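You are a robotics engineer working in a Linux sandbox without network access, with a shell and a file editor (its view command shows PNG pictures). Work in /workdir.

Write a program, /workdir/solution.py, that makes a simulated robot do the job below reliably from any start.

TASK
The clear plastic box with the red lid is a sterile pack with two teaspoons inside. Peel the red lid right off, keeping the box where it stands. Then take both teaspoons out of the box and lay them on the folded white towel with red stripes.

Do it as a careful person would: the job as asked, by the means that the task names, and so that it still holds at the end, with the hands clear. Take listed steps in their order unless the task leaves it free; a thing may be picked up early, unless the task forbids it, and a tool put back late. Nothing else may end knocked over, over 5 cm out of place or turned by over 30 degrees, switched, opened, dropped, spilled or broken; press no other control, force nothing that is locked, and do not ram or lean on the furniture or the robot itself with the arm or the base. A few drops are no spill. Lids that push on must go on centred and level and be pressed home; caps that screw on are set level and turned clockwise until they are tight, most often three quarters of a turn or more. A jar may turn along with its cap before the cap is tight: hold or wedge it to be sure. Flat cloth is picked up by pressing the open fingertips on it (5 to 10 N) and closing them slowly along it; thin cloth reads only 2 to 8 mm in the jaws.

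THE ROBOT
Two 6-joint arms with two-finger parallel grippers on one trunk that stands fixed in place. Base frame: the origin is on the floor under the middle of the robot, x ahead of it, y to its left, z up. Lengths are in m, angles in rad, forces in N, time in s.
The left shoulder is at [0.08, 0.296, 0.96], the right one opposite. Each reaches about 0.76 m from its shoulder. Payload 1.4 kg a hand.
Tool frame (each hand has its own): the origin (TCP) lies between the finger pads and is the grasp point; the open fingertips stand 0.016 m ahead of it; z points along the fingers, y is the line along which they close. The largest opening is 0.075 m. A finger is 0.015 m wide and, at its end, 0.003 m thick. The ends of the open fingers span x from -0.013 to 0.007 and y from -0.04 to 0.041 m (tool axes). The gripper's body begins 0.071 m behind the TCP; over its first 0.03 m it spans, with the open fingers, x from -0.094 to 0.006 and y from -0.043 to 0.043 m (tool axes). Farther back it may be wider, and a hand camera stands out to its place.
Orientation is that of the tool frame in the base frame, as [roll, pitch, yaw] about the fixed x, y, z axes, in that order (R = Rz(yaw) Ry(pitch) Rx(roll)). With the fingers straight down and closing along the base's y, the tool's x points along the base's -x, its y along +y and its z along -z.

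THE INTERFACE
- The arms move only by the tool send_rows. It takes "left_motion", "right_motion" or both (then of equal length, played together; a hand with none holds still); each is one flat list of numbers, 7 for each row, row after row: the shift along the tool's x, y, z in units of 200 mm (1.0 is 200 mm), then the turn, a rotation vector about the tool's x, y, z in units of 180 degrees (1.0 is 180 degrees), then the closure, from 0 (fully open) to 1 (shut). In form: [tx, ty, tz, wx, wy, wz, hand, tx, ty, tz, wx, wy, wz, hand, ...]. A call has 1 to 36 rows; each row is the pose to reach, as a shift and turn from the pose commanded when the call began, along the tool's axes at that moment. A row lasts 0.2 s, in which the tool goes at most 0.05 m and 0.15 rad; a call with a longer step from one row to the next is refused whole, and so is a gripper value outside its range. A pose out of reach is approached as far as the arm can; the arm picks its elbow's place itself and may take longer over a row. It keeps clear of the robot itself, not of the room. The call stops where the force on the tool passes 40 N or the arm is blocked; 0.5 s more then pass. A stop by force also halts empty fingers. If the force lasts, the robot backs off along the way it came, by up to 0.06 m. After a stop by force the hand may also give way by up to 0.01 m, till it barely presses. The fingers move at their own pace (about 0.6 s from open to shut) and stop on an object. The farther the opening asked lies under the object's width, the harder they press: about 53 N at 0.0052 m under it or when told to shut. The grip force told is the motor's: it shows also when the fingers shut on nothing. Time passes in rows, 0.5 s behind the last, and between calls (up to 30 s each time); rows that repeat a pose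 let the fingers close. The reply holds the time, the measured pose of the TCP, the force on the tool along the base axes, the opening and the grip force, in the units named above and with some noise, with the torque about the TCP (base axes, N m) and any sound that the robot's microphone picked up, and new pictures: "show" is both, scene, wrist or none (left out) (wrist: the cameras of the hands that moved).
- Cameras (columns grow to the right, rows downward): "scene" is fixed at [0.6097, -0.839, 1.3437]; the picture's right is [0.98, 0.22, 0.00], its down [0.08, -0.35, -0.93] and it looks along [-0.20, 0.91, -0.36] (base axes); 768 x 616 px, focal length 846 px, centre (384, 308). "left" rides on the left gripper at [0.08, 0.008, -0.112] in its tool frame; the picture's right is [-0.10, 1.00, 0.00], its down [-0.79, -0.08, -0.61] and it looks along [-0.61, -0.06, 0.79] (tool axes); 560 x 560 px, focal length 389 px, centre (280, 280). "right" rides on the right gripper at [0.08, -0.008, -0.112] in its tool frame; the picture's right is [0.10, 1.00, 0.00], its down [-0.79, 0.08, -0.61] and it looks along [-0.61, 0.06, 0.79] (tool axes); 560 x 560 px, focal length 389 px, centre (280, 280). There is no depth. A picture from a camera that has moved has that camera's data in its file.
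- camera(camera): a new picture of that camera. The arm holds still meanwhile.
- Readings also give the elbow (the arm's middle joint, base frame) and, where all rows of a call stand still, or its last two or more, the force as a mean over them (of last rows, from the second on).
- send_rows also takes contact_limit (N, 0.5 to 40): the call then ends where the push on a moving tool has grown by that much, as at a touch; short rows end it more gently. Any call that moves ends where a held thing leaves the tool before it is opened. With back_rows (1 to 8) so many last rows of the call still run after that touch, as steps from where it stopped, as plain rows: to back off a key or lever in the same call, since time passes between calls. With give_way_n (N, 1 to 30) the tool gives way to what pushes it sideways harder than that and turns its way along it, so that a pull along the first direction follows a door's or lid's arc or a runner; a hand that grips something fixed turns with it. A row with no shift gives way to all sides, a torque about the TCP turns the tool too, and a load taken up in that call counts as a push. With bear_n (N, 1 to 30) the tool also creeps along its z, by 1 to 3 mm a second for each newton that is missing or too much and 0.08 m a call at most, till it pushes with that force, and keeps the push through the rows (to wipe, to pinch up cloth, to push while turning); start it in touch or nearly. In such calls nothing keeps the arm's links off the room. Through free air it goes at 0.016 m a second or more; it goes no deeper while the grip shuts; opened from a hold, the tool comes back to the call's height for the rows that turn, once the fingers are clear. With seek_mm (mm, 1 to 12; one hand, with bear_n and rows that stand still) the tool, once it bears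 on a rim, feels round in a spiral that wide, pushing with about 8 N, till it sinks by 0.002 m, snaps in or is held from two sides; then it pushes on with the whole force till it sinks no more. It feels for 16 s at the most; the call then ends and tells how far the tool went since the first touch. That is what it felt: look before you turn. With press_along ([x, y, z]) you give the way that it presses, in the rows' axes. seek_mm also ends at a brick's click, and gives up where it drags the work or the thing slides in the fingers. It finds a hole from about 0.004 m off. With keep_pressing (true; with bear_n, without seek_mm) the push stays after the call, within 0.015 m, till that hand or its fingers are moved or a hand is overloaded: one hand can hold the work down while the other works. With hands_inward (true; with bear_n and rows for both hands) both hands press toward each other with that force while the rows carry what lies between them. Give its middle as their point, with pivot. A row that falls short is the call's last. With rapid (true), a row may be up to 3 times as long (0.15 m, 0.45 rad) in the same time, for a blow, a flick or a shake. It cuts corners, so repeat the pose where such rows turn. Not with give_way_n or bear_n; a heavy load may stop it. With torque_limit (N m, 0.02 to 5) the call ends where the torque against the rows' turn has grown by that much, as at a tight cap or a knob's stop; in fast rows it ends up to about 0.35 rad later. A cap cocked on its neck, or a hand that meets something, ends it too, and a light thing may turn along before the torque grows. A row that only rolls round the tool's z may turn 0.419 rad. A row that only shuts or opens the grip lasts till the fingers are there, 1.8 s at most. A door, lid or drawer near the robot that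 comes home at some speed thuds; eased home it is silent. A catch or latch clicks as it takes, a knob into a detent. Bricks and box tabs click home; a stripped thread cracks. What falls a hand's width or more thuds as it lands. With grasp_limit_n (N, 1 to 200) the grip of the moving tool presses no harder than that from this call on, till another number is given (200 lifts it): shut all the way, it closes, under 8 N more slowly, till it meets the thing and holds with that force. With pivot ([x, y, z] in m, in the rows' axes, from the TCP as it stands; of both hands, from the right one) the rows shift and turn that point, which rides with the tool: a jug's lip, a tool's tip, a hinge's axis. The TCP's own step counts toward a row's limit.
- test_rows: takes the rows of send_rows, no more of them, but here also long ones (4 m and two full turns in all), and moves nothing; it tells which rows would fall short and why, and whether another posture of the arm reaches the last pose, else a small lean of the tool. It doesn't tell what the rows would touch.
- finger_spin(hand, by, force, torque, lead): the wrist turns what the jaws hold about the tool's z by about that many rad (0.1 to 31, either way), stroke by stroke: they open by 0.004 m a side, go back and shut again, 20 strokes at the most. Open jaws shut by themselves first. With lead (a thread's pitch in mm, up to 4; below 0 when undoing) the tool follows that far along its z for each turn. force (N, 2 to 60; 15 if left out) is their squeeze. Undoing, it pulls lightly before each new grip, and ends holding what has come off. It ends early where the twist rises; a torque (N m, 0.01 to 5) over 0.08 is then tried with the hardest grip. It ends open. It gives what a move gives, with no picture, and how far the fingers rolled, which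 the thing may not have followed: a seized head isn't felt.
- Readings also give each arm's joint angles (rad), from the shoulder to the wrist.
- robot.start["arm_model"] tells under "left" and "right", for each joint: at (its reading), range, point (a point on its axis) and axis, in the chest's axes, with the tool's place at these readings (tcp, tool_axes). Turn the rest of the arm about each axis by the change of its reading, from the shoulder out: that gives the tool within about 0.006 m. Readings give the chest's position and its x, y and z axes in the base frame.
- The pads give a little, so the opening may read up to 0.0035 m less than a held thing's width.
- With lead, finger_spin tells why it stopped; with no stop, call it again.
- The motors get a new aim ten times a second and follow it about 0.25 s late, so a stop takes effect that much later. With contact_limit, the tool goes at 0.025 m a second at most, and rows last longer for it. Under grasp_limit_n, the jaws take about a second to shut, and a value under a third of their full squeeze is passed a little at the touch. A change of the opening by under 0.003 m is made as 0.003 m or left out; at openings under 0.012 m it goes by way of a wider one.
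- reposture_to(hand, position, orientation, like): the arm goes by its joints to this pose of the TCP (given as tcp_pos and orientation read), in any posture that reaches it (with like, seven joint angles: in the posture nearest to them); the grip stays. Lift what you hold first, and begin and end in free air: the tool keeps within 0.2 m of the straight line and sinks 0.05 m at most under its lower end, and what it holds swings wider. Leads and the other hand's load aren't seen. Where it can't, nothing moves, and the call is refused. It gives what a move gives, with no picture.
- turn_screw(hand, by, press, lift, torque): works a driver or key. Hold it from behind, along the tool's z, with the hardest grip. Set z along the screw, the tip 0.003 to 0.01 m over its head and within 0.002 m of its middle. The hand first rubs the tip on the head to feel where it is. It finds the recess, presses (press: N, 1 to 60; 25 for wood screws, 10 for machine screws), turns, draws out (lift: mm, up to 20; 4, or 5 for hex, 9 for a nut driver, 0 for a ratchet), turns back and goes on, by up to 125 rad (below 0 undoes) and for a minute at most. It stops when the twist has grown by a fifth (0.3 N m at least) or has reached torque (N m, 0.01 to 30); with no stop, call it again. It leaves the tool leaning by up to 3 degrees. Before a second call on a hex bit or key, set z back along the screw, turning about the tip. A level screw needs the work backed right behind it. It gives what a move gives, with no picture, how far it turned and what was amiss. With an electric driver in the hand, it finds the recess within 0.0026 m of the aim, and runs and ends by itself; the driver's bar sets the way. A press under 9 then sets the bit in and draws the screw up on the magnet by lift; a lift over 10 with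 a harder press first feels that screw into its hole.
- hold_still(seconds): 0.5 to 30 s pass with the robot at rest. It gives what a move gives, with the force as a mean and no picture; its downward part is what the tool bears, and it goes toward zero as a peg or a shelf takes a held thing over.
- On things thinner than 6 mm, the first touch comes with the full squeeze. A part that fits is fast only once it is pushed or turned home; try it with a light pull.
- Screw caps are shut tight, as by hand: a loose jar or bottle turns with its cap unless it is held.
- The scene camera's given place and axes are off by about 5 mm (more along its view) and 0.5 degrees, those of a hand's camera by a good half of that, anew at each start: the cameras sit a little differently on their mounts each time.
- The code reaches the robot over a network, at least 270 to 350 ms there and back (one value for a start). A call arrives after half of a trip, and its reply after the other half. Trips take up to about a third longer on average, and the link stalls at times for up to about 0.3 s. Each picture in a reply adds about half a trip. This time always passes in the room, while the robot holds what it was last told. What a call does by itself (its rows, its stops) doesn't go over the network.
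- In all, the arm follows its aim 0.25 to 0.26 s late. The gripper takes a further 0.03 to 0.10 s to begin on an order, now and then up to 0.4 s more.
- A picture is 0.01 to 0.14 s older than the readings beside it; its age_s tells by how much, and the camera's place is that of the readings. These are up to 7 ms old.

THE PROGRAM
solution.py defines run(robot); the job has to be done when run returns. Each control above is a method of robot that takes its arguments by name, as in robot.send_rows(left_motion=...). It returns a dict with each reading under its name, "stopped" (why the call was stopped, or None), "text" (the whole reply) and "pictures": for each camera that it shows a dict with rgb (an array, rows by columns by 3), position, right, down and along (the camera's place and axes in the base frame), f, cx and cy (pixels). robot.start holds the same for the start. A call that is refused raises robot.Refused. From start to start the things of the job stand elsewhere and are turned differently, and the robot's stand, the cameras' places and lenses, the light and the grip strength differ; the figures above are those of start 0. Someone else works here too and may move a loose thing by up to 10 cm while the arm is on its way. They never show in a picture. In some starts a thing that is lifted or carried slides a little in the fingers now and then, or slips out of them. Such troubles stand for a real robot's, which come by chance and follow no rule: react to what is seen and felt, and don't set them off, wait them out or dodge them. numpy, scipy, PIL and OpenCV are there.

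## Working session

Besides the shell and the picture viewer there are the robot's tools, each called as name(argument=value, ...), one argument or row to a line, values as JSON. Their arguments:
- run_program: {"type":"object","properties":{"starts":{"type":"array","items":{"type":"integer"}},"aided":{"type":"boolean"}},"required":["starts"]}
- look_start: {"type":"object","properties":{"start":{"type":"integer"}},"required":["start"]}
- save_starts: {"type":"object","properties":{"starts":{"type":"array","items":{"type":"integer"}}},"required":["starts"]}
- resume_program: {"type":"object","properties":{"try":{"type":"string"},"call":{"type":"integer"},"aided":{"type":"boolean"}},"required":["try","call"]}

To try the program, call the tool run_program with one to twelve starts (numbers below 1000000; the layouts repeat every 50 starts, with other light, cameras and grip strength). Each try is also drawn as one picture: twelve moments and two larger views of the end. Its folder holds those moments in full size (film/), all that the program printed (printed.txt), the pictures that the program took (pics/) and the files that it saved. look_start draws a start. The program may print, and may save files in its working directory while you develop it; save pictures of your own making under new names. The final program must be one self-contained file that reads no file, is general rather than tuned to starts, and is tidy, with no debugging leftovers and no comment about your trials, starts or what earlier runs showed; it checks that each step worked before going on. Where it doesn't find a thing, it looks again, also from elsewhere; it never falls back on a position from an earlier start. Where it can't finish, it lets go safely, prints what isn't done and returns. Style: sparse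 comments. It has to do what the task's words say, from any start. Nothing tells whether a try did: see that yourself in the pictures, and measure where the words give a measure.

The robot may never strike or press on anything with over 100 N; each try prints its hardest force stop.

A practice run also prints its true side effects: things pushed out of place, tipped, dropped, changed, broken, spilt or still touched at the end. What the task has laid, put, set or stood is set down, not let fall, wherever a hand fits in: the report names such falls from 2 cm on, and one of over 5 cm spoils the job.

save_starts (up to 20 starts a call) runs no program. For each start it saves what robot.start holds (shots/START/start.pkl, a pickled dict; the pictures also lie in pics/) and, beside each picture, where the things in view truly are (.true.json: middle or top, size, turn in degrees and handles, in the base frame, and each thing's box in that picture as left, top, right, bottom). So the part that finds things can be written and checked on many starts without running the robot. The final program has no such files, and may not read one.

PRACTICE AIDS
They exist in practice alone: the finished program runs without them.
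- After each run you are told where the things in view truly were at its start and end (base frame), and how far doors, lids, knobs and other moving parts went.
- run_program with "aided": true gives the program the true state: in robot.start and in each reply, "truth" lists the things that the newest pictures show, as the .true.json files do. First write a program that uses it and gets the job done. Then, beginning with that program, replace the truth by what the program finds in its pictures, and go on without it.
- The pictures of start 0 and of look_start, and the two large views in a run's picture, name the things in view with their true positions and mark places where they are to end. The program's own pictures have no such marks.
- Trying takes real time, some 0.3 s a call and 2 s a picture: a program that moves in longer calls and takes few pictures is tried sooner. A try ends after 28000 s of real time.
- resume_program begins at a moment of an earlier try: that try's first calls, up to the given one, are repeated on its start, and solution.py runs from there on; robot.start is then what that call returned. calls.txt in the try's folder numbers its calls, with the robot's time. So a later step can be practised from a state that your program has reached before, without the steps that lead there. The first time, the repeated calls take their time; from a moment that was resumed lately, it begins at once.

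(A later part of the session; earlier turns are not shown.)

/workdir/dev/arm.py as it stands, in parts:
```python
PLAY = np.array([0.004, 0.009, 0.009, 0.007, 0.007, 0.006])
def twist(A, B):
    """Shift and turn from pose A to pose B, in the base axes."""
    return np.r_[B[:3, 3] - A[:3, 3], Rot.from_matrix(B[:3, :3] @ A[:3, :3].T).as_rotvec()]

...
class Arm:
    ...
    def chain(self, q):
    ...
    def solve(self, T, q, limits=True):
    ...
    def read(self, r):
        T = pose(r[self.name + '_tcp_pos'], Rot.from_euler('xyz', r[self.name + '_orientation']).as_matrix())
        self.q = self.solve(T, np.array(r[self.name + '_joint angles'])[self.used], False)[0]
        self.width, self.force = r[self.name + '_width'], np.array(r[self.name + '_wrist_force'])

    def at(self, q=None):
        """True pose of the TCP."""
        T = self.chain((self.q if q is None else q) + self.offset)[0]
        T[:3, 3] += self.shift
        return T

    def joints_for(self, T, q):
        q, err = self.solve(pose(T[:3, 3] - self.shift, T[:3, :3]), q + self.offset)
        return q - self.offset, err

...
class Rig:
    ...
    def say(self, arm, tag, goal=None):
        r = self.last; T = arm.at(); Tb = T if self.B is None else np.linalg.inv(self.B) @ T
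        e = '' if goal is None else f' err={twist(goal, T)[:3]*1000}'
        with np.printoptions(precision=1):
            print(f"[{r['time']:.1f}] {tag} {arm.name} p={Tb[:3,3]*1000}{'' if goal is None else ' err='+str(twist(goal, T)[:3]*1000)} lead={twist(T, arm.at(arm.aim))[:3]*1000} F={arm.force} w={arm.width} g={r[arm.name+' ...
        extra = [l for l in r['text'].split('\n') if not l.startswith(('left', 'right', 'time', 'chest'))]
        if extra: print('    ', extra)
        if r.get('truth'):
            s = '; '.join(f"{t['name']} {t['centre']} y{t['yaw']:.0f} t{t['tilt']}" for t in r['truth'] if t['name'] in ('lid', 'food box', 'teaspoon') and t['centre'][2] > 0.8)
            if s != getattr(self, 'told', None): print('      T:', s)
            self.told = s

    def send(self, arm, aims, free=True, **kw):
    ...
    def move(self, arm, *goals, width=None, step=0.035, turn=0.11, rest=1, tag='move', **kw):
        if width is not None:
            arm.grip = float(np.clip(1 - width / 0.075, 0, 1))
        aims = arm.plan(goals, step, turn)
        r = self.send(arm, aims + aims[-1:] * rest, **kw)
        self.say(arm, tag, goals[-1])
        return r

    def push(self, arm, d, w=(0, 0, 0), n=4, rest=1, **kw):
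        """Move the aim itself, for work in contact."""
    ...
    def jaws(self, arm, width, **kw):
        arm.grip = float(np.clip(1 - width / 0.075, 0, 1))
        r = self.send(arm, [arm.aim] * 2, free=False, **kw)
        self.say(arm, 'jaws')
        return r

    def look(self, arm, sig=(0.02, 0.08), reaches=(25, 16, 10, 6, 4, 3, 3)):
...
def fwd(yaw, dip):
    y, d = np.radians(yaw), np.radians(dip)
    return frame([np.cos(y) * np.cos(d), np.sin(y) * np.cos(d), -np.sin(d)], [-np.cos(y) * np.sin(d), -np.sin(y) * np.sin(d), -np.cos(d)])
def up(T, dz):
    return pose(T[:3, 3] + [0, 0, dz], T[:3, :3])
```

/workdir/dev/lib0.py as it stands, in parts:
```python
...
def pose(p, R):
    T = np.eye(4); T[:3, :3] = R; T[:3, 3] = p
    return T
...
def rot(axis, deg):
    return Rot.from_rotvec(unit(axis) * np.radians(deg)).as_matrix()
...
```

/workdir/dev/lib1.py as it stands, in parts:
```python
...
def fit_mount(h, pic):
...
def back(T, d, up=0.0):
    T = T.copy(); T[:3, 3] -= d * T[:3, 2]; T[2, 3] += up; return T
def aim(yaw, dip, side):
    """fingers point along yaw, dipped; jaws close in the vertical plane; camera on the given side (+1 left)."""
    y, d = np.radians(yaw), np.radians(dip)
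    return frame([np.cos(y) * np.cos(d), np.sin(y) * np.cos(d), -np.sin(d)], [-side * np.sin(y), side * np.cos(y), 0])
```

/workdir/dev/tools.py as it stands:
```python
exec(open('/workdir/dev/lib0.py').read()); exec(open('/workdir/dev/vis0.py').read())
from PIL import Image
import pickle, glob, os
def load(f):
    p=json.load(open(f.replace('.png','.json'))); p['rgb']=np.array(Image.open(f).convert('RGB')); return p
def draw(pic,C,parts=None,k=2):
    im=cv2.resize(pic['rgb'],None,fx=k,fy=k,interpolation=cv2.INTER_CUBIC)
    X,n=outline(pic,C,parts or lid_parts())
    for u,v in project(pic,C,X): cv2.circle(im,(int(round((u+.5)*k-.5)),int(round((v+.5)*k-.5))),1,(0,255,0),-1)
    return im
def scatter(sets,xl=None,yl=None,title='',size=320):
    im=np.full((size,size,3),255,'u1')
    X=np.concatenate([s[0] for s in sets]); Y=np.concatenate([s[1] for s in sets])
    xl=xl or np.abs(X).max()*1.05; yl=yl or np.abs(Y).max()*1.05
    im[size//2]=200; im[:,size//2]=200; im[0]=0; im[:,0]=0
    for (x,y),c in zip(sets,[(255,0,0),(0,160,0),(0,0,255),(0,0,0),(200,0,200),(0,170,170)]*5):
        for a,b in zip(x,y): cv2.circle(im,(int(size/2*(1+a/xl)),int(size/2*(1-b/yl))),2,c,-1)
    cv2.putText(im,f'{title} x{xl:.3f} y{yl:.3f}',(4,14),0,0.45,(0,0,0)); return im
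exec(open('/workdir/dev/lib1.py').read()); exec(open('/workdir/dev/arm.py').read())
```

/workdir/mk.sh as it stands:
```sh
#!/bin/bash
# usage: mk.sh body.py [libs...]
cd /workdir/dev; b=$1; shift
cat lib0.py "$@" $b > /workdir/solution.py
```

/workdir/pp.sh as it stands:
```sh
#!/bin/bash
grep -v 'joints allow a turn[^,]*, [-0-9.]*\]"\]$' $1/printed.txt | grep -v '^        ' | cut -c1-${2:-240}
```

```bash
cd /workdir && cat > dev/kp.py <<'EOF'
exec(open('/workdir/dev/tools.py').read())
for st in (0,1,2):
    f=f'/workdir/runs/005_start{st}/log.pkl'
    model,log=pickle.load(open(f,'rb'))
    for h in ('left','right'):
        rows=[(C,r) for hh,C,r in log if hh==h]
        s=dict(rows[0][1]); s['arm_model']=model
        a=Arm(h,s); A=[];b=[];E=[]
        for C,r in rows[1:]:
            a.read(r); qa=a.solve(C,a.q,False)[0]
            J=a.chain(a.q)[1]
            A.append(-np.linalg.inv(J.T)*(qa-a.q)); b.append(np.r_[r[h+'_wrist_force'],r[h+'_moment']]); E.append(qa-a.q)
        A=np.array(A);b=np.array(b)
        A-=A.mean(0); b=b-b.mean(0)
        for name,sl in (('F',slice(0,3)),('M',slice(3,6))):
            x,res,*_=np.linalg.lstsq(A[:,sl].reshape(-1,6),b[:,sl].ravel(),rcond=None)
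            print(st,h,name,x.round(1),np.sqrt(res/b[:,sl].size),b[:,sl].std())
        print('   mean e',np.mean(E,0),np.std(E,0))
EOF
python3 dev/kp.py
```

```text
0 left F [ 41.6  34.5  33.6  10.7 -11.    9. ] [1.0946] 2.2222729189801775
0 left M [ 3.6 -2.3  0.9  3.6  1.6  4.9] [0.0298] 0.04358694225109985
   mean e [ 0.0007 -0.0003 -0.0027  0.0018  0.0009  0.0006] [0.004  0.0083 0.0097 0.0089 0.0063 0.0047]
0 right F [28.3 53.4 25.4 -0.3  3.7 -5.4] [1.0913] 2.2397956409428508
0 right M [-5.5 -1.1 -0.1  0.7  5.4 -0.8] [0.0272] 0.03639026569889711
   mean e [-0.0001 -0.0025 -0.001   0.0006 -0.     -0.001 ] [0.0031 0.0112 0.0102 0.0112 0.0071 0.0068]
1 left F [39.6 35.3 41.2 -7.5 -4.1 12.6] [0.9793] 2.0045269013795135
1 left M [-5.1  0.4 -0.4  3.8  4.7  5.2] [0.0261] 0.04301911735105787
   mean e [ 0.0004  0.     -0.0018  0.0003  0.0009  0.0005] [0.0037 0.0082 0.0082 0.0076 0.006  0.005 ]
1 right F [57.3 45.2 33.3 -7.9  4.1  3.4] [1.032] 1.9992354279204414
1 right M [-2.   0.4 -0.2  0.2  4.5  0.5] [0.0252] 0.034193927353499985
   mean e [ 0.0002 -0.0023 -0.001  -0.0012  0.0005 -0.0001] [0.004  0.0102 0.0092 0.0124 0.0075 0.0085]
2 left F [ 42.6  57.7  20.5  18.9 -10.7   4.9] [1.0883] 2.122014764023776
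2 left M [-1.3  0.9 -1.5  4.7  2.8  4.7] [0.0321] 0.04432452921962449
   mean e [ 0.0003 -0.0003 -0.0018  0.0005  0.0009  0.0008] [0.0038 0.0078 0.0093 0.0073 0.0065 0.0057]
2 right F [50.4 48.4 34.1 -3.6  8.2  7.5] [0.7855] 2.1725515346093434
2 right M [12.3  0.5 -0.7  0.8  3.8 -0.4] [0.0267] 0.035834019287966555
   mean e [ 0.0001 -0.0025 -0.0011 -0.0007  0.0007 -0.0003] [0.0037 0.0113 0.01   0.0106 0.0075 0.0072]
```

```bash
cd /workdir && cat > dev/pre.py <<'EOF'

def prelude(robot):
    g = Rig(robot); L, R = g.left, g.right
    c = [t for t in robot.start['truth'] if t['name'] == 'lid'][0]['centre']; B = g.B = pose([c[0], c[1], 0.9], np.eye(3))
    for a in (L, R): g.move(a, up(a.at(), 0.13))
    for a, views in [(R, [((-0.12, -0.12, 0.16), fwd(45, 45)), ((-0.07, -0.12, 0.12), aim(75, 25, 1)), ((-0.05, -0.10, 0.09), aim(80, 15, 1))]),
                     (L, [((-0.13, 0.03, 0.15), fwd(-15, 55)), ((-0.11, 0, 0.12), fwd(0, 40)), ((-0.12, 0, 0.12), fwd(0, 25))])]:
        best = 0
        for i, (p, Rm) in enumerate(views):
            g.move(a, B @ pose(p, Rm), show='wrist', width=0.075)
            pic = g.last['pictures'][a.name]
            M, sc, e = fit_mount(a.name, pic); print('mount', M[:3, 3], sc, e)
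            if sc > best: best = sc; a.mount = M
            g.look(a)
        if a is R: g.move(R, B @ pose((-0.075, -0.12, 0.075), aim(90, 15, 1)), width=0.03)
    return g, L, R, B

def joints(g, a):
    r = g.last; J = a.chain(a.q)[1]
    print('     e', (a.aim - a.q), 'JtF', J.T @ np.r_[a.force, r[a.name + '_moment']], 'M', r[a.name + '_moment'], 'z', a.at()[:3, 2])
EOF
cat > dev/e6.py <<'EOF'

def run(robot):
    g, L, R, B = prelude(robot)
    g.move(L, B @ pose((-0.125, 0, 0.04), fwd(0, 10)))
    g.move(L, B @ pose((-0.11, 0, 0.016), fwd(0, 5)), step=0.01)
    g.push(L, (0, 0, -0.016), n=6); joints(g, L)
    T0 = L.at()
    for k in range(4):
        g.push(L, (0, 0, -0.012), n=3, rest=3); joints(g, L)
    robot.camera(camera='right')
    g.push(L, (0, 0, 0.048), n=6)
    g.move(L, up(T0, 0.003), step=0.001)
    Rm = aim(80, 15, 1); G = pose(np.array([-0.04, -0.0425, 0.058]) - 0.016 * Rm[:, 2], Rm)
    g.move(R, B @ back(G, 0.03, 0.003), width=0.045, show='wrist')
    g.look(R, sig=(0.004, 0.02), reaches=(8, 5, 3, 3))
    g.move(R, B @ back(G, 0.015), B @ G, step=0.006, show='wrist')
    g.jaws(R, 0.0, show='wrist')
    z = T0[2, 3] - 0.9 + 0.001
    for x in (-0.09, -0.075, -0.067):
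        g.move(L, B @ pose((x, 0, z), fwd(0, 4)), step=0.005)
    robot.camera(camera='right')
    g.jaws(L, 0.0, grasp_limit_n=15)
    robot.camera(camera='right')
EOF
./mk.sh e6.py vis0.py lib1.py arm.py pre.py
```

```text
(no output)
```

run_program(
  starts=[0],
  aided=true,
)

```text
start 0: the program ran to its end; ended at 64 s after 29 calls; force stops 1, the hardest at 40 N; side effects: food box/cap is still touched; picture: runs/009_start0/film.png
truly, at the start (base frame, m): food box middle [0.5, 0.08, 0.93], turned 0.0 degrees; teaspoon middle [0.5, 0.092, 0.912], turned 1.0 degrees; folded tea towel middle [0.527, -0.12, 0.908], turned 149.0 degrees; teaspoon middle [0.5, 0.068, 0.911], turned 1.0 degrees; lid middle [0.5, 0.08, 0.959], turned 0.0 degrees; cutlery drawer middle [0.573, 0.356, 0.726], slid to 0.0 (shut 0.0, open 0.42); mug middle [0.67, 0.265, 0.947], turned -150.0 degrees; mug middle [0.68, 0.14, 0.947], turned 160.0 degrees; crockery cupboard door middle [0.377, -0.232, 0.475], turned to 0.0 degrees (shut 0.0, open 100.0)
truly, at the end (base frame, m): food box middle [0.522, 0.075, 0.934], turned -5.0 degrees; teaspoon middle [0.523, 0.086, 0.914], turned -4.0 degrees; folded tea towel middle [0.527, -0.12, 0.908], turned 149.0 degrees; teaspoon middle [0.521, 0.061, 0.915], turned -4.0 degrees; lid middle [0.521, 0.077, 0.963], turned -5.0 degrees; mug middle [0.68, 0.14, 0.947], turned 160.0 degrees; mug middle [0.67, 0.265, 0.947], turned -150.0 degrees; dish cloth middle [0.785, -0.085, 0.906], its own corners [[0.692, -0.228, 0.903], [0.698, -0.228, 0.909], [0.73, 0.072, 0.909], [0.727, 0.071, 0.903]], 52% lying open
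truly, parts that move: cutlery drawer slides from 0 (shut) to 420 (open) mm: 0 at the start, 0 to 0 on the way, 0 at the end; crockery cupboard door turns from 0 (shut) to 100 (open) degrees: 0 at the start, 0 to 0 on the way, 0 at the end
stops so far: 1, the hardest at 40 N', 'stopped in row 3 (left hand): the force on the tool passed its limit at 40 N (the readings are from after the stop); the commanded pose is now the measured one']
     e [0. 0. 0. 0. 0. 0.] JtF [ 0.4059 -0.8651 -0.8591 -0.4016 -0.1703 -0.0279] M [0.08, -0.01, 0.04] z [ 0.999   0.0437 -0.0096]
[37.4] push left p=[-105.1    1.5   41.2] lead=[ 1.3 -1.4 10.1] F=[ 0.2  0.4 -2.6] w=0.0751 g=0.0 
     ['stops so far: 1, the hardest at 40 N']
[46.4] move left p=[-110.3    0.8    3.7] err=[-1.2  0.2 -2.9] lead=[0.9 1.1 0.7] F=[-1.5 -0.3  0.5] w=0.0751 g=0.1 
     ['stops so far: 1, the hardest at 40 N']
[47.8] move right p=[-47.9 -85.6  70.7] err=[-0.1  0.7 -2.2] lead=[-1.3  0.5 -4.2] F=[ 0.4 -0.6  1.7] w=0.0446 g=0.0 
     ['stops so far: 1, the hardest at 40 N']
    look q=0.83 m=0.12 change=[-0.5 -0.4  0.2] [0.  0.1 0.1] offset=[-0.1  0.8 -0.3  2.3  1.6  0.4] [5.  2.3 2.4]
[50.4] move right p=[-39.9 -57.3  62.5] err=[2.8 0.4 0.4] lead=[-0.6  2.1 -1.2] F=[-5.7 -2.2  1.2] w=0.0446 g=0.1 
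     ['stops so far: 1, the hardest at 40 N']
[52.0] jaws right p=[-39.5 -56.2  63.9] lead=[-1.   1.  -2.6] F=[-2.6 -2.1  1.3] w=0.017 g=53.4 
     ['stops so far: 1, the hardest at 40 N']
      T: food box [0.5, 0.08, 0.931] y0 t1; teaspoon [0.5, 0.093, 0.912] y1 t23; teaspoon [0.5, 0.068, 0.912] y1 t9; lid [0.5, 0.081, 0.96] y0 t1
[54.2] move left p=[-90.8  -2.2   3. ] err=[-0.8 -2.2 -1.6] lead=[3.5 0.7 2.5] F=[-4.1  0.8  3.7] w=0.0751 g=0.1 
     ['stops so far: 1, the hardest at 40 N']
      T: food box [0.5, 0.081, 0.931] y0 t1; teaspoon [0.5, 0.093, 0.912] y1 t22; teaspoon [0.5, 0.068, 0.912] y1 t8; lid [0.5, 0.081, 0.96] y0 t1
[56.1] move left p=[-76.2  -3.3   3.1] err=[-1.2 -3.3 -1.5] lead=[3.8 1.9 1.5] F=[-4.8  2.4  2.9] w=0.0751 g=0.0 
     ['stops so far: 1, the hardest at 40 N']
[57.5] move left p=[-69.1  -2.4   3. ] err=[-2.1 -2.4 -1.6] lead=[4.1 2.5 1.5] F=[-4.3  1.2  3.6] w=0.0751 g=0.1 
     ['stops so far: 1, the hardest at 40 N']
[63.6] jaws left p=[-67.9 -10.4   3.3] lead=[0. 0. 0.] F=[-1.8 -1.9  3.1] w=0.0135 g=0.9 stopped in row 1 (left hand): the held thing left the tool; the commanded pose is now the measured one
     ['stops so far: 1, the hardest at 40 N', 'stopped in row 1 (left hand): the held thing left the tool; the commanded pose is now the measured one']
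      T: food box [0.52, 0.075, 0.934] y-5 t4; teaspoon [0.522, 0.087, 0.914] y-4 t17; teaspoon [0.519, 0.062, 0.915] y-4 t10; lid [0.519, 0.077, 0.963] y-5 t4
```

```bash
cd /workdir && ./pp.sh runs/009_start0 220 | sed -n 22,36p
```

```text
    look q=0.84 m=0.13 change=[-0.3 -0.7  0.7] [ 0.6 -0.   0.4] offset=[ 1.  -1.1  0.3 -2.   1.5  4.3] [-9.9 -0.6 -4.1]
[23.0] move left p=[-124.7    0.9   40.7] err=[0.3 0.9 0.7] lead=[-2.3  0.8 -5.4] F=[0.5 1.3 2.9] w=0.0751 g=0.1 
[24.7] move left p=[-109.4    0.9   14.7] err=[ 0.6  0.9 -1.3] lead=[-1.3  1.5 -3.5] F=[-0.7 -0.8  3.6] w=0.0751 g=0.0 
[27.0] push left p=[-109.1    0.6    3.6] lead=[-1.7  1.9 -8.4] F=[0.2 0.  3.8] w=0.0751 g=0.0 
     e [-0.0007  0.0151  0.0046  0.0091 -0.0033 -0.    ] JtF [-0.0225 -1.2528 -0.9114 -0.5331  0.0671 -0.1478] M [0.13, 0.06, -0.02] z [ 0.9971 -0.0015 -0.0764]
[29.1] push left p=[-107.3   -0.6    3.7] lead=[ -3.5   3.1 -20.4] F=[-3.8  1.2  6.9] w=0.0751 g=0.0 
     e [-0.0033  0.0246  0.0048  0.0569 -0.015   0.015 ] JtF [ 0.3082 -2.1842 -0.6107 -0.8752  0.3928 -0.2466] M [0.18, -0.02, 0.09] z [ 0.9992  0.005  -0.0394]
[31.2] push left p=[-106.3   -1.3    2.9] lead=[ -4.5   3.7 -31.6] F=[-5.7  1.8 13.4] w=0.0748 g=0.1 
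     e [-0.007   0.0464  0.0063  0.0731 -0.0217  0.0544] JtF [ 0.3397 -3.6311 -0.8231 -1.119   0.6736 -0.7434] M [0.63, 0.74, 0.26] z [ 0.9999  0.0072 -0.0144]
[33.2] push left p=[-105.4   -0.5   -1.6] lead=[ -5.4   2.9 -39.2] F=[-8.3  2.1 31.7] w=0.0751 g=0.0 
     e [-0.0103  0.0906  0.0145  0.0126 -0.0407  0.0754] JtF [ 1.4244 -8.2589 -2.6488 -2.2003  0.2656 -1.9644] M [1.66, 2.5, -0.38] z [ 0.9996  0.0229 -0.0189]
[34.6] push left p=[-103.8    0.     3.4] lead=[0. 0. 0.] F=[ 0.2 -1.4  2.3] w=0.0751 g=0.1 stopped in row 3 (left hand): the force on the tool passed its limit at 40 N (the readings are from after the stop); the command
     ['stops so far: 1, the hardest at 40 N', 'stopped in row 3 (left hand): the force on the tool passed its limit at 40 N (the readings are from after the stop); the commanded pose is now the measured one']
     e [0. 0. 0. 0. 0. 0.] JtF [ 0.4059 -0.8651 -0.8591 -0.4016 -0.1703 -0.0279] M [0.08, -0.01, 0.04] z [ 0.999   0.0437 -0.0096]
[37.4] push left p=[-105.1    1.5   41.2] lead=[ 1.3 -1.4 10.1] F=[ 0.2  0.4 -2.6] w=0.0751 g=0.0 
```

```bash
cd /workdir && python3 - <<'EOF'
s=open('dev/arm.py').read()
s=s.replace("not l.startswith(('left', 'right', 'time', 'chest'))]","not l.startswith(('left', 'right', 'time', 'chest', 'stops so', 'stopped in'))]")
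open('dev/arm.py','w').write(s)
EOF
cat >> dev/pre.py <<'EOF'

def tru(g, name):
    t = [t for t in g.last['truth'] if t['name'] == name][0]
    return pose([t['centre'][0], t['centre'][1], 0.9], rot([0, 0, 1], t['yaw']))
EOF
cat > dev/e6.py <<'EOF'

def run(robot):
    g, L, R, B = prelude(robot)
    g.move(L, B @ pose((-0.125, 0, 0.04), fwd(0, 10)))
    g.move(L, B @ pose((-0.11, 0, 0.016), fwd(0, 5)), step=0.01)
    out = []
    x = -0.095
    for w in (0.02, 0.036, 0.046, 0.052, 0.058, 0.063, 0.068, 0.072, 0.075):
        B = tru(g, 'food box'); B0 = B.copy()
        g.move(L, B @ pose((x - 0.004, 0, 0.007), fwd(0, 4)), step=0.005, width=w, rest=3)
        for k in range(12):
            x += 0.003
            g.move(L, B0 @ pose((x, 0, 0.007), fwd(0, 4)), step=0.002)
            B = tru(g, 'food box')
            if B[0, 3] - B0[0, 3] > 0.0015: break
        T = np.linalg.inv(B) @ L.at(); x = T[0, 3]
        robot.camera(camera='right')
        out.append(f'w={L.width} tip={T[:3,3]+0.016*T[:3,2]} z={T[:3,2]}')
    print('\n'.join(out))
EOF
./mk.sh e6.py vis0.py lib1.py arm.py pre.py
```

```text
(no output)
```

run_program(
  starts=[0],
  aided=true,
)

```text
start 0: the program ran to its end; ended at 72 s after 44 calls; force stops 0; side effects: none; picture: runs/010_start0/film.png
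truly, at the start (base frame, m): food box middle [0.5, 0.08, 0.93], turned 0.0 degrees; teaspoon middle [0.5, 0.092, 0.912], turned 1.0 degrees; folded tea towel middle [0.527, -0.12, 0.908], turned 149.0 degrees; teaspoon middle [0.5, 0.068, 0.911], turned 1.0 degrees; lid middle [0.5, 0.08, 0.959], turned 0.0 degrees; cutlery drawer middle [0.573, 0.356, 0.726], slid to 0.0 (shut 0.0, open 0.42); mug middle [0.67, 0.265, 0.947], turned -150.0 degrees; mug middle [0.68, 0.14, 0.947], turned 160.0 degrees; crockery cupboard door middle [0.377, -0.232, 0.475], turned to 0.0 degrees (shut 0.0, open 100.0)
truly, at the end (base frame, m): food box middle [0.525, 0.086, 0.93], turned -1.0 degrees; teaspoon middle [0.525, 0.098, 0.911], turned 0.0 degrees; folded tea towel middle [0.527, -0.12, 0.908], turned 149.0 degrees; teaspoon middle [0.525, 0.073, 0.911], turned 0.0 degrees; lid middle [0.525, 0.086, 0.959], turned -1.0 degrees; mug middle [0.68, 0.14, 0.947], turned 160.0 degrees; mug middle [0.67, 0.265, 0.947], turned -150.0 degrees; dish cloth middle [0.785, -0.085, 0.906], its own corners [[0.692, -0.228, 0.903], [0.698, -0.228, 0.909], [0.73, 0.072, 0.909], [0.727, 0.071, 0.903]], 52% lying open; side plate middle [0.72, 0.435, 0.91], turned -90.0 degrees
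truly, parts that move: cutlery drawer slides from 0 (shut) to 420 (open) mm: 0 at the start, 0 to 0 on the way, 0 at the end; crockery cupboard door turns from 0 (shut) to 100 (open) degrees: 0 at the start, 0 to 0 on the way, 0 at the end
61.7   4.2   7.6] err=[-0.3 -0.2  0.6] lead=[-3.1  2.5 -8.3] F=[0.6 0.3 1.5] w=0.0683 g=0.1 
      T: food box [0.516, 0.084, 0.93] y-2 t0; teaspoon [0.517, 0.096, 0.911] y-1 t18; teaspoon [0.516, 0.071, 0.911] y0 t19; lid [0.516, 0.084, 0.959] y-2 t0
[61.5] move left p=[-54.    1.2  10. ] err=[ 0.5 -3.   3. ] lead=[ 1.2  1.6 -5.5] F=[-3.   0.6  1.4] w=0.0683 g=0.2 
      T: food box [0.517, 0.084, 0.93] y-1 t0; teaspoon [0.517, 0.096, 0.911] y-1 t18; teaspoon [0.517, 0.071, 0.911] y0 t18; lid [0.517, 0.084, 0.959] y-1 t0
[63.2] move left p=[-50.5   1.8   9.5] err=[ 0.9 -2.3  2.5] lead=[ 1.2  1.9 -5. ] F=[-4.  -0.2  1.6] w=0.0683 g=0.0 
      T: food box [0.52, 0.084, 0.93] y-2 t0; teaspoon [0.52, 0.097, 0.911] y-1 t18; teaspoon [0.52, 0.072, 0.911] y0 t18; lid [0.52, 0.084, 0.959] y-2 t0
[65.6] move left p=[-53.3   6.7   6.7] err=[ 1.1  0.1 -0.3] lead=[-1.6  1.8  2.6] F=[ 1.4 -2.2 -2.5] w=0.0724 g=0.1 
      T: food box [0.52, 0.084, 0.93] y-2 t0; teaspoon [0.52, 0.097, 0.911] y-1 t18; teaspoon [0.52, 0.072, 0.911] y0 t19; lid [0.52, 0.084, 0.959] y-2 t0
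[67.2] move left p=[-46.2   4.1   9.2] err=[ 1.1 -2.3  2.2] lead=[ 1.   1.9 -4.7] F=[-1.7  0.1  1.6] w=0.0724 g=0.4 
      T: food box [0.523, 0.085, 0.93] y-1 t0; teaspoon [0.523, 0.098, 0.911] y-1 t18; teaspoon [0.522, 0.073, 0.911] y0 t18; lid [0.523, 0.085, 0.959] y-1 t0
[69.7] move left p=[-50.4   6.6   6.2] err=[-0.2  0.3 -0.8] lead=[-2.9  1.1 -5.7] F=[ 0.6 -0.9  1.5] w=0.0751 g=0.0 
      T: food box [0.523, 0.086, 0.93] y-2 t0; teaspoon [0.524, 0.098, 0.911] y-1 t18; teaspoon [0.523, 0.073, 0.911] y0 t19; lid [0.523, 0.086, 0.959] y-2 t0
[71.5] move left p=[-43.    3.4   9.1] err=[ 0.2 -2.7  2.1] lead=[ 1.9  2.4 -4.6] F=[-5.5  1.4  1.6] w=0.0751 g=0.0 
      T: food box [0.525, 0.086, 0.93] y-1 t0; teaspoon [0.525, 0.098, 0.911] y0 t18; teaspoon [0.525, 0.073, 0.911] y0 t19; lid [0.525, 0.086, 0.959] y-1 t0
w=0.02 tip=[-0.0729 -0.0026  0.0067] z=[ 0.9976  0.0165 -0.0672]
w=0.0362 tip=[-0.0718 -0.0009  0.0065] z=[ 0.9975 -0.0239 -0.0665]
w=0.0462 tip=[-0.0648 -0.0047  0.0061] z=[ 0.9975  0.0059 -0.0707]
w=0.0521 tip=[-0.0637 -0.0031  0.0068] z=[ 0.9977 -0.0084 -0.0666]
w=0.0583 tip=[-0.06   -0.0046  0.0078] z=[ 0.9977  0.0162 -0.0652]
w=0.0632 tip=[-0.0575 -0.0023  0.01  ] z=[ 0.9978 -0.0269 -0.0607]
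w=0.0683 tip=[-0.0544 -0.0044  0.0085] z=[ 0.9977  0.0111 -0.0667]
w=0.0724 tip=[-0.0532 -0.0025  0.0082] z=[ 0.9975 -0.0251 -0.0659]
w=0.0751 tip=[-0.052  -0.0039  0.008 ] z=[ 0.9976 -0.0081 -0.069 ]
```

```bash
cd /workdir && cat > dev/e7.py <<'EOF'

def run(robot):
    g, L, R, B = prelude(robot)
    g.move(R, B @ pose((-0.06, -0.2, 0.13), aim(90, 15, 1)))
    g.move(L, B @ pose((-0.125, 0, 0.04), fwd(0, 10)), width=0.0)
    out = []
    for s in (1, -1):
        Rm = fwd(-25 * s, 6)
        tip = lambda B, x, y, z: B @ pose(np.array([x, y, z]) - 0.016 * Rm[:, 2], Rm)
        B = tru(g, 'food box')
        g.move(L, tip(B, -0.11, s * 0.03, 0.03), tip(B, -0.10, s * 0.075, 0.015), tip(B, -0.04, s * 0.06, 0.012))
        for x, z in ((-0.03, 0.009), (-0.03, 0.02), (-0.05, 0.009)):
            B = tru(g, 'food box'); B0 = B.copy(); y = 0.05
            g.move(L, tip(B, x, s * 0.056, z), step=0.005)
            for k in range(12):
                y -= 0.003
                g.move(L, tip(B0, x, s * y, z), step=0.002)
                B = tru(g, 'food box')
                if np.abs((B @ [x, 0, 0, 1] - B0 @ [x, 0, 0, 1])[1]) > 0.0015: break
            T = np.linalg.inv(B) @ L.at()
            out.append(f'tip={T[:3,3]+0.016*T[:3,2]} z={T[:3,2]}')
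            g.move(L, tip(B, x, s * 0.056, z), step=0.005)
        g.move(L, tip(B, -0.10, s * 0.075, 0.015), tip(B, -0.11, s * 0.03, 0.03))
    print('\n'.join(out))
EOF
./mk.sh e7.py vis0.py lib1.py arm.py pre.py
```

```text
(no output)
```

run_program(
  starts=[0],
  aided=true,
)

```text
start 0: the program crashed; ended at 96 s after 41 calls; force stops 4, the hardest at 40 N; side effects: none; picture: runs/011_start0/film.png
truly, at the start (base frame, m): food box middle [0.5, 0.08, 0.93], turned 0.0 degrees; teaspoon middle [0.5, 0.092, 0.912], turned 1.0 degrees; folded tea towel middle [0.527, -0.12, 0.908], turned 149.0 degrees; teaspoon middle [0.5, 0.068, 0.911], turned 1.0 degrees; lid middle [0.5, 0.08, 0.959], turned 0.0 degrees; cutlery drawer middle [0.573, 0.356, 0.726], slid to 0.0 (shut 0.0, open 0.42); mug middle [0.67, 0.265, 0.947], turned -150.0 degrees; mug middle [0.68, 0.14, 0.947], turned 160.0 degrees; crockery cupboard door middle [0.377, -0.232, 0.475], turned to 0.0 degrees (shut 0.0, open 100.0)
truly, at the end (base frame, m): food box middle [0.501, 0.066, 0.93], turned 12.0 degrees; teaspoon middle [0.498, 0.078, 0.911], turned 12.0 degrees; folded tea towel middle [0.527, -0.12, 0.908], turned 149.0 degrees; teaspoon middle [0.503, 0.054, 0.911], turned 13.0 degrees; lid middle [0.501, 0.066, 0.959], turned 12.0 degrees; mug middle [0.68, 0.14, 0.947], turned 160.0 degrees; mug middle [0.67, 0.265, 0.947], turned -150.0 degrees; dish cloth middle [0.785, -0.085, 0.906], its own corners [[0.692, -0.228, 0.903], [0.698, -0.228, 0.909], [0.73, 0.072, 0.909], [0.727, 0.071, 0.903]], 52% lying open
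truly, parts that move: cutlery drawer slides from 0 (shut) to 420 (open) mm: 0 at the start, 0 to 0 on the way, 0 at the end; crockery cupboard door turns from 0 (shut) to 100 (open) degrees: 0 at the start, 0 to 0 on the way, 0 at the end
0.93] y9 t0; teaspoon [0.497, 0.081, 0.911] y10 t19; teaspoon [0.501, 0.057, 0.911] y11 t16; lid [0.499, 0.069, 0.959] y9 t0
[78.5] move left p=[-48.   24.4  23.4] err=[3.4 1.1 1.8] lead=[-3.7 -3.6 -5.3] F=[-5.8  4.2  0.8] w=0.0 g=0.1 
      T: food box [0.5, 0.067, 0.93] y11 t0; teaspoon [0.498, 0.079, 0.911] y12 t19; teaspoon [0.503, 0.055, 0.911] y12 t16; lid [0.5, 0.067, 0.959] y11 t0
[80.3] move left p=[-50.6  32.5  30.4] err=[ 5.  -7.6  8.7] lead=[-2.3  6.8 -1.8] F=[ 2.5 -2.9 -3. ] w=0.0 g=0.0 
[82.8] move left p=[-69.3  32.1  25.2] err=[ 5.9 -4.2 14.5] lead=[ -5.1   2.8 -10.4] F=[0.4 0.6 3.8] w=0.0 g=0.1 
[85.5] move left p=[-69.6  24.9  19.1] err=[ 3.9 -2.6  8.5] lead=[-1.8 -0.  -6.1] F=[-1.8  1.8  2.2] w=0.0 g=0.2 
[87.5] move left p=[-72.2  25.    9.9] err=[ 0.8  0.5 -0.8] lead=[-3.1  1.1 -6.1] F=[-1.2  0.8  0.6] w=0.0 g=0.0 
[89.1] move left p=[-69.4  20.8  14.1] err=[ 3.  -0.8  3.4] lead=[-1.9 -0.5 -5.6] F=[-1.3  1.3  1.1] w=0.0 g=0.1 
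[90.8] move left p=[-71.3  18.4  10.2] err=[ 0.5 -0.2 -0.5] lead=[-3.8  2.2 -7.5] F=[-0.4  0.1  1.6] w=0.0 g=0.0 
[92.3] move left p=[-68.5  14.4  13.6] err=[ 2.7 -1.2  2.9] lead=[-1.8 -0.5 -4.8] F=[-2.1  3.4  1.4] w=0.0 g=0.0 
      T: food box [0.501, 0.066, 0.93] y12 t0; teaspoon [0.498, 0.078, 0.911] y12 t18; teaspoon [0.503, 0.054, 0.911] y13 t18; lid [0.501, 0.066, 0.959] y12 t0
[94.4] move left p=[-74.8  32.1  12.3] err=[ 0.3 -1.9  1.6] lead=[-1.3  3.6  0.4] F=[-0.2 -0.2  0. ] w=0.0 g=0.1 
      T: food box [0.501, 0.066, 0.93] y12 t0; teaspoon [0.498, 0.078, 0.911] y12 t19; teaspoon [0.503, 0.054, 0.911] y13 t18; lid [0.501, 0.066, 0.959] y12 t0
[96.3] move left p=[-127.6   -6.6   34.6] err=[ 0.7 -2.7  3. ] lead=[ 0.2  0.5 -3.2] F=[-2.8  4.1  1.4] w=0.0 g=0.0 
Traceback (most recent call last):
  File "solution.py", line 423, in run
    g.move(L, tip(B, -0.11, s * 0.03, 0.03), tip(B, -0.10, s * 0.075, 0.015), tip(B, -0.04, s * 0.06, 0.012))
    ~~~~~~^^^^^^^^^^^^^^^^^^^^^^^^^^^^^^^^^^^^^^^^^^^^^^^^^^^^^^^^^^^^^^^^^^^^^^^^^^^^^^^^^^^^^^^^^^^^^^^^^^^
  File "solution.py", line 351, in move
    aims = arm.plan(goals, step, turn)
  File "solution.py", line 294, in plan
    raise ValueError(f'out of reach {err:.3f} {nxt}')
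ValueError: out of reach 0.154 [1.0678 1.2336 0.4856 1.5209 2.9651 2.0445]
```

```bash
cd /workdir && ./pp.sh runs/011_start0 170 | sed -n 22,70p | sed 's/; teaspoon.*//'; cat /workdir/runs/011_start0/printed.txt | grep -i stop | head
```

```text
    look q=0.82 m=0.11 change=[-0.6 -0.5  0.9] [ 0.4 -0.1  0.3] offset=[ 1.  -1.1  0.3 -2.   1.4  4.2] [-9.9 -0.3 -4.1]
[23.1] move right p=[ -57.  -201.3  131.3] err=[ 3.  -1.3  1.3] lead=[-1.3  0.  -1.5] F=[-0.1 -1.1  0.8] w=0.0305 g=0.1 
[24.8] move left p=[-123.5    0.9   39. ] err=[ 1.5  0.9 -1. ] lead=[-2.7  1.7 -3.9] F=[-0.1  0.1  3.8] w=0.0 g=29.4 
[27.6] move left p=[-55.4  66.3  12.7] err=[-1.  -0.4 -1. ] lead=[ 2.9  0.4 -1.2] F=[-2.  -0.2 -0.5] w=0.0 g=29.3 
[29.3] move left p=[-53.2  63.6   4.6] err=[-8.8  0.9 -6.1] lead=[ 4.7  0.9 -0.7] F=[-13.5   2.9   7. ] w=0.0 g=29.4 
[32.0] move left p=[-52.4  61.    3.2] err=[-8.   7.3 -7.5] lead=[ 3.2 -4.6  1.4] F=[-21.5  11.   10. ] w=0.0 g=29.6 
[34.6] move left p=[-51.6  60.2   3.1] err=[-7.2  9.5 -7.6] lead=[ 2.3 -6.2  1. ] F=[-31.3  15.4  13. ] w=0.0 g=29.3 
[36.4] move left p=[-52.6  62.    3.2] err=[-8.2 14.3 -7.5] lead=[0. 0. 0.] F=[-2.  1.  1.] w=0.0 g=0.1 stopped in row 5 (left hand): the force on the tool passed its lim
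[39.7] move left p=[-52.4  55.    3. ] err=[-8.  10.2 -7.7] lead=[ 1.4 -6.4 -1.2] F=[-20.1  10.2  10.1] w=0.0 g=0.1 
[42.6] move left p=[-51.6  53.3   3.1] err=[-7.2 11.6 -7.6] lead=[ 1.1 -6.3 -2.5] F=[-31.3  15.5  10.6] w=0.0 g=0.1 
[44.2] move left p=[-52.4  55.6   3.7] err=[-8.  16.8 -7. ] lead=[0. 0. 0.] F=[-1.8  1.   0.3] w=0.0 g=0.0 stopped in row 4 (left hand): the force on the tool passed its 
[47.6] move left p=[-52.4  46.5   3.2] err=[-8.  10.8 -7.4] lead=[ 0.9 -6.2 -2.9] F=[-20.1  12.1   9.3] w=0.0 g=0.2 
[50.6] move left p=[-51.8  45.3   3.2] err=[-7.4 12.5 -7.4] lead=[ 0.9 -6.3 -2.6] F=[-29.5  16.6  13.1] w=0.0 g=0.1 
[52.3] move left p=[-52.4  47.3   3.8] err=[-8.  17.6 -6.8] lead=[0. 0. 0.] F=[-1.   0.1  0.5] w=0.0 g=0.1 stopped in row 5 (left hand): the force on the tool passed its 
[55.8] move left p=[-52.2  39.    3.2] err=[-7.8 12.3 -7.5] lead=[ 1.1 -6.4 -2. ] F=[-21.4  12.2   9.5] w=0.0 g=0.2 
[58.7] move left p=[-52.5  39.5   3.8] err=[-8.  15.8 -6.9] lead=[0. 0. 0.] F=[-1.8  0.3  1.3] w=0.0 g=0.0 stopped in row 11 (left hand): the force on the tool passed its
      T: food box [0.5, 0.08, 0.93] y0 t0
[62.0] move left p=[-52.1  36.1   3.5] err=[-7.7 15.4 -7.2] lead=[ 0.7 -6.4 -2.9] F=[-21.3  14.1   7.9] w=0.0 g=0.0 
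      T: food box [0.5, 0.079, 0.93] y1 t0
[64.3] move left p=[-58.7  26.3   3.8] err=[-13.1 -34.6  -6.9] lead=[-0.2  5.9  3.9] F=[-9.8 -7.   3. ] w=0.0 g=0.0 
      T: food box [0.499, 0.069, 0.93] y9 t0
[66.5] move left p=[-44.4  62.1  13.2] err=[10.3 18.1 -8.5] lead=[-3.2 -4.3  3. ] F=[-6.5  2.4 -3.2] w=0.0 g=0.0 
[70.6] move left p=[-45.9  42.5  20.5] err=[ 7.4  7.4 -1.2] lead=[-4.3 -3.7  2.6] F=[-3.7  3.6 -5.3] w=0.0 g=0.1 
[73.0] move left p=[-48.6  32.   24.4] err=[ 4.2 -0.2  2.8] lead=[-4.9 -2.8  2.2] F=[-1.2  1.  -4.2] w=0.0 g=0.0 
[74.7] move left p=[-49.3  29.7  25.8] err=[3.  0.5 4.2] lead=[-5.4  0.1 -4. ] F=[-0.9  1.4 -4.9] w=0.0 g=0.0 
[76.5] move left p=[-48.8  28.2  25.4] err=[3.  2.  3.7] lead=[ -4.8  -1.2 -10. ] F=[-4.6  4.6  1.7] w=0.0 g=0.0 
      T: food box [0.499, 0.069, 0.93] y9 t0
[78.5] move left p=[-48.   24.4  23.4] err=[3.4 1.1 1.8] lead=[-3.7 -3.6 -5.3] F=[-5.8  4.2  0.8] w=0.0 g=0.1 
      T: food box [0.5, 0.067, 0.93] y11 t0
[80.3] move left p=[-50.6  32.5  30.4] err=[ 5.  -7.6  8.7] lead=[-2.3  6.8 -1.8] F=[ 2.5 -2.9 -3. ] w=0.0 g=0.0 
[82.8] move left p=[-69.3  32.1  25.2] err=[ 5.9 -4.2 14.5] lead=[ -5.1   2.8 -10.4] F=[0.4 0.6 3.8] w=0.0 g=0.1 
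[85.5] move left p=[-69.6  24.9  19.1] err=[ 3.9 -2.6  8.5] lead=[-1.8 -0.  -6.1] F=[-1.8  1.8  2.2] w=0.0 g=0.2 
[87.5] move left p=[-72.2  25.    9.9] err=[ 0.8  0.5 -0.8] lead=[-3.1  1.1 -6.1] F=[-1.2  0.8  0.6] w=0.0 g=0.0 
[89.1] move left p=[-69.4  20.8  14.1] err=[ 3.  -0.8  3.4] lead=[-1.9 -0.5 -5.6] F=[-1.3  1.3  1.1] w=0.0 g=0.1 
[90.8] move left p=[-71.3  18.4  10.2] err=[ 0.5 -0.2 -0.5] lead=[-3.8  2.2 -7.5] F=[-0.4  0.1  1.6] w=0.0 g=0.0 
[92.3] move left p=[-68.5  14.4  13.6] err=[ 2.7 -1.2  2.9] lead=[-1.8 -0.5 -4.8] F=[-2.1  3.4  1.4] w=0.0 g=0.0 
      T: food box [0.501, 0.066, 0.93] y12 t0
[94.4] move left p=[-74.8  32.1  12.3] err=[ 0.3 -1.9  1.6] lead=[-1.3  3.6  0.4] F=[-0.2 -0.2  0. ] w=0.0 g=0.1 
      T: food box [0.501, 0.066, 0.93] y12 t0
[96.3] move left p=[-127.6   -6.6   34.6] err=[ 0.7 -2.7  3. ] lead=[ 0.2  0.5 -3.2] F=[-2.8  4.1  1.4] w=0.0 g=0.0 
Traceback (most recent call last):
  File "solution.py", line 423, in run
    g.move(L, tip(B, -0.11, s * 0.03, 0.03), tip(B, -0.10, s * 0.075, 0.015), tip(B, -0.04, s * 0.06, 0.012))
    ~~~~~~^^^^^^^^^^^^^^^^^^^^^^^^^^^^^^^^^^^^^^^^^^^^^^^^^^^^^^^^^^^^^^^^^^^^^^^^^^^^^^^^^^^^^^^^^^^^^^^^^^^
  File "solution.py", line 351, in move
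[36.4] move left p=[-52.6  62.    3.2] err=[-8.2 14.3 -7.5] lead=[0. 0. 0.] F=[-2.  1.  1.] w=0.0 g=0.1 stopped in row 5 (left hand): the force on the tool passed its limit at 40 N (the readings are from after the stop); the commanded pose is now the measured one
[44.2] move left p=[-52.4  55.6   3.7] err=[-8.  16.8 -7. ] lead=[0. 0. 0.] F=[-1.8  1.   0.3] w=0.0 g=0.0 stopped in row 4 (left hand): the force on the tool passed its limit at 40 N (the readings are from after the stop); the commanded pose is now the measured one
[52.3] move left p=[-52.4  47.3   3.8] err=[-8.  17.6 -6.8] lead=[0. 0. 0.] F=[-1.   0.1  0.5] w=0.0 g=0.1 stopped in row 5 (left hand): the force on the tool passed its limit at 40 N (the readings are from after the stop); the commanded pose is now the measured one
[58.7] move left p=[-52.5  39.5   3.8] err=[-8.  15.8 -6.9] lead=[0. 0. 0.] F=[-1.8  0.3  1.3] w=0.0 g=0.0 stopped in row 11 (left hand): the force on the tool passed its limit at 40 N (the readings are from after the stop); the commanded pose is now the measured one
```

View /workdir/runs/011_start0/film.png

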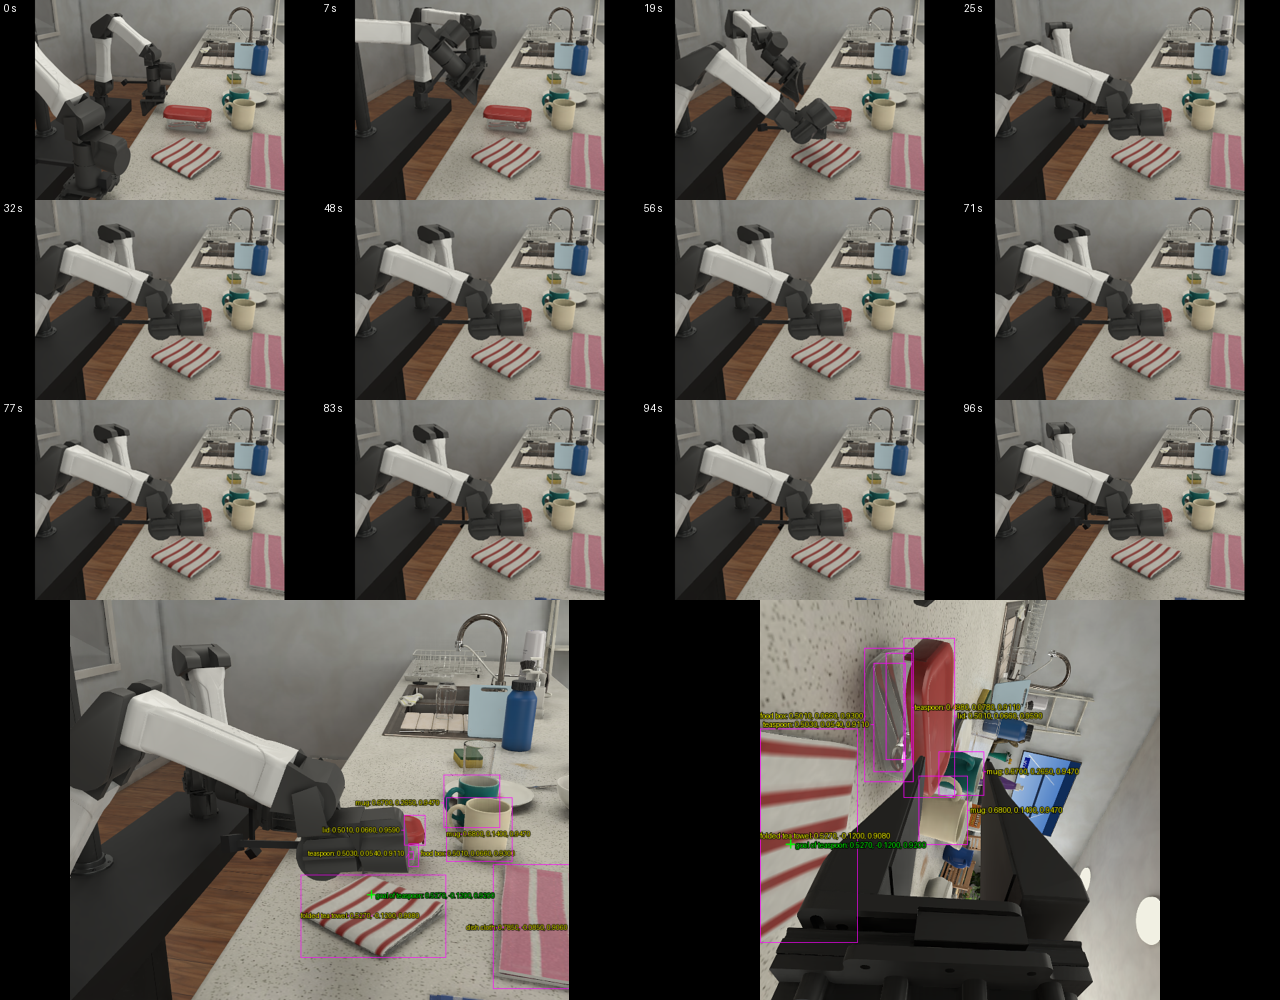

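```bash
cd /workdir && cat >> dev/pre.py <<'EOF'

def settle(g, a, T, tol=0.0007, n=4):
    for _ in range(n):
        q = a.joints_for(T, a.q)[0]
        if np.linalg.norm(twist(T, a.at())[:3]) < tol: break
        d = q - a.q
        lead = np.clip(a.aim - a.q, -1.5 * PLAY, 1.5 * PLAY)
        lead = np.where(np.abs(d) < 0.0007, lead * 0.5, np.where(lead * d > 0, np.sign(d) * np.maximum(np.abs(lead), 0.7 * PLAY), np.sign(d) * 0.7 * PLAY))
        g.send(a, [q + lead] * 2, free=False)
        if np.linalg.norm(a.force) > 15: raise RuntimeError('blocked')
    g.say(a, 'settle', T)
EOF
cat > dev/e7.py <<'EOF'

def run(robot):
    g, L, R, B = prelude(robot)
    g.move(L, B @ pose((-0.125, 0, 0.04), fwd(0, 10)))
    g.move(L, B @ pose((-0.11, 0, 0.016), fwd(0, 5)), step=0.01)
    out = []
    for y in (0.0, 0.002, 0.004, -0.002):
        B0 = tru(g, 'food box'); x = -0.08
        g.move(L, B0 @ pose((x - 0.01, y, 0.0055), fwd(0, 3)), B0 @ pose((x, y, 0.0055), fwd(0, 3)), step=0.005)
        for k in range(8):
            x += 0.003
            settle(g, L, B0 @ pose((x, y, 0.0055), fwd(0, 3)), n=3)
            B = tru(g, 'food box')
            if B[0, 3] - B0[0, 3] > 0.0015: break
        T = np.linalg.inv(B) @ L.at()
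        robot.camera(camera='right')
        out.append(f'y={y} tip={T[:3,3]+0.016*T[:3,2]} z={T[:3,2]} y={T[:3,1]} F={L.force}')
    print('\n'.join(out))
EOF
./mk.sh e7.py vis0.py lib1.py arm.py pre.py
```

```text
(no output)
```

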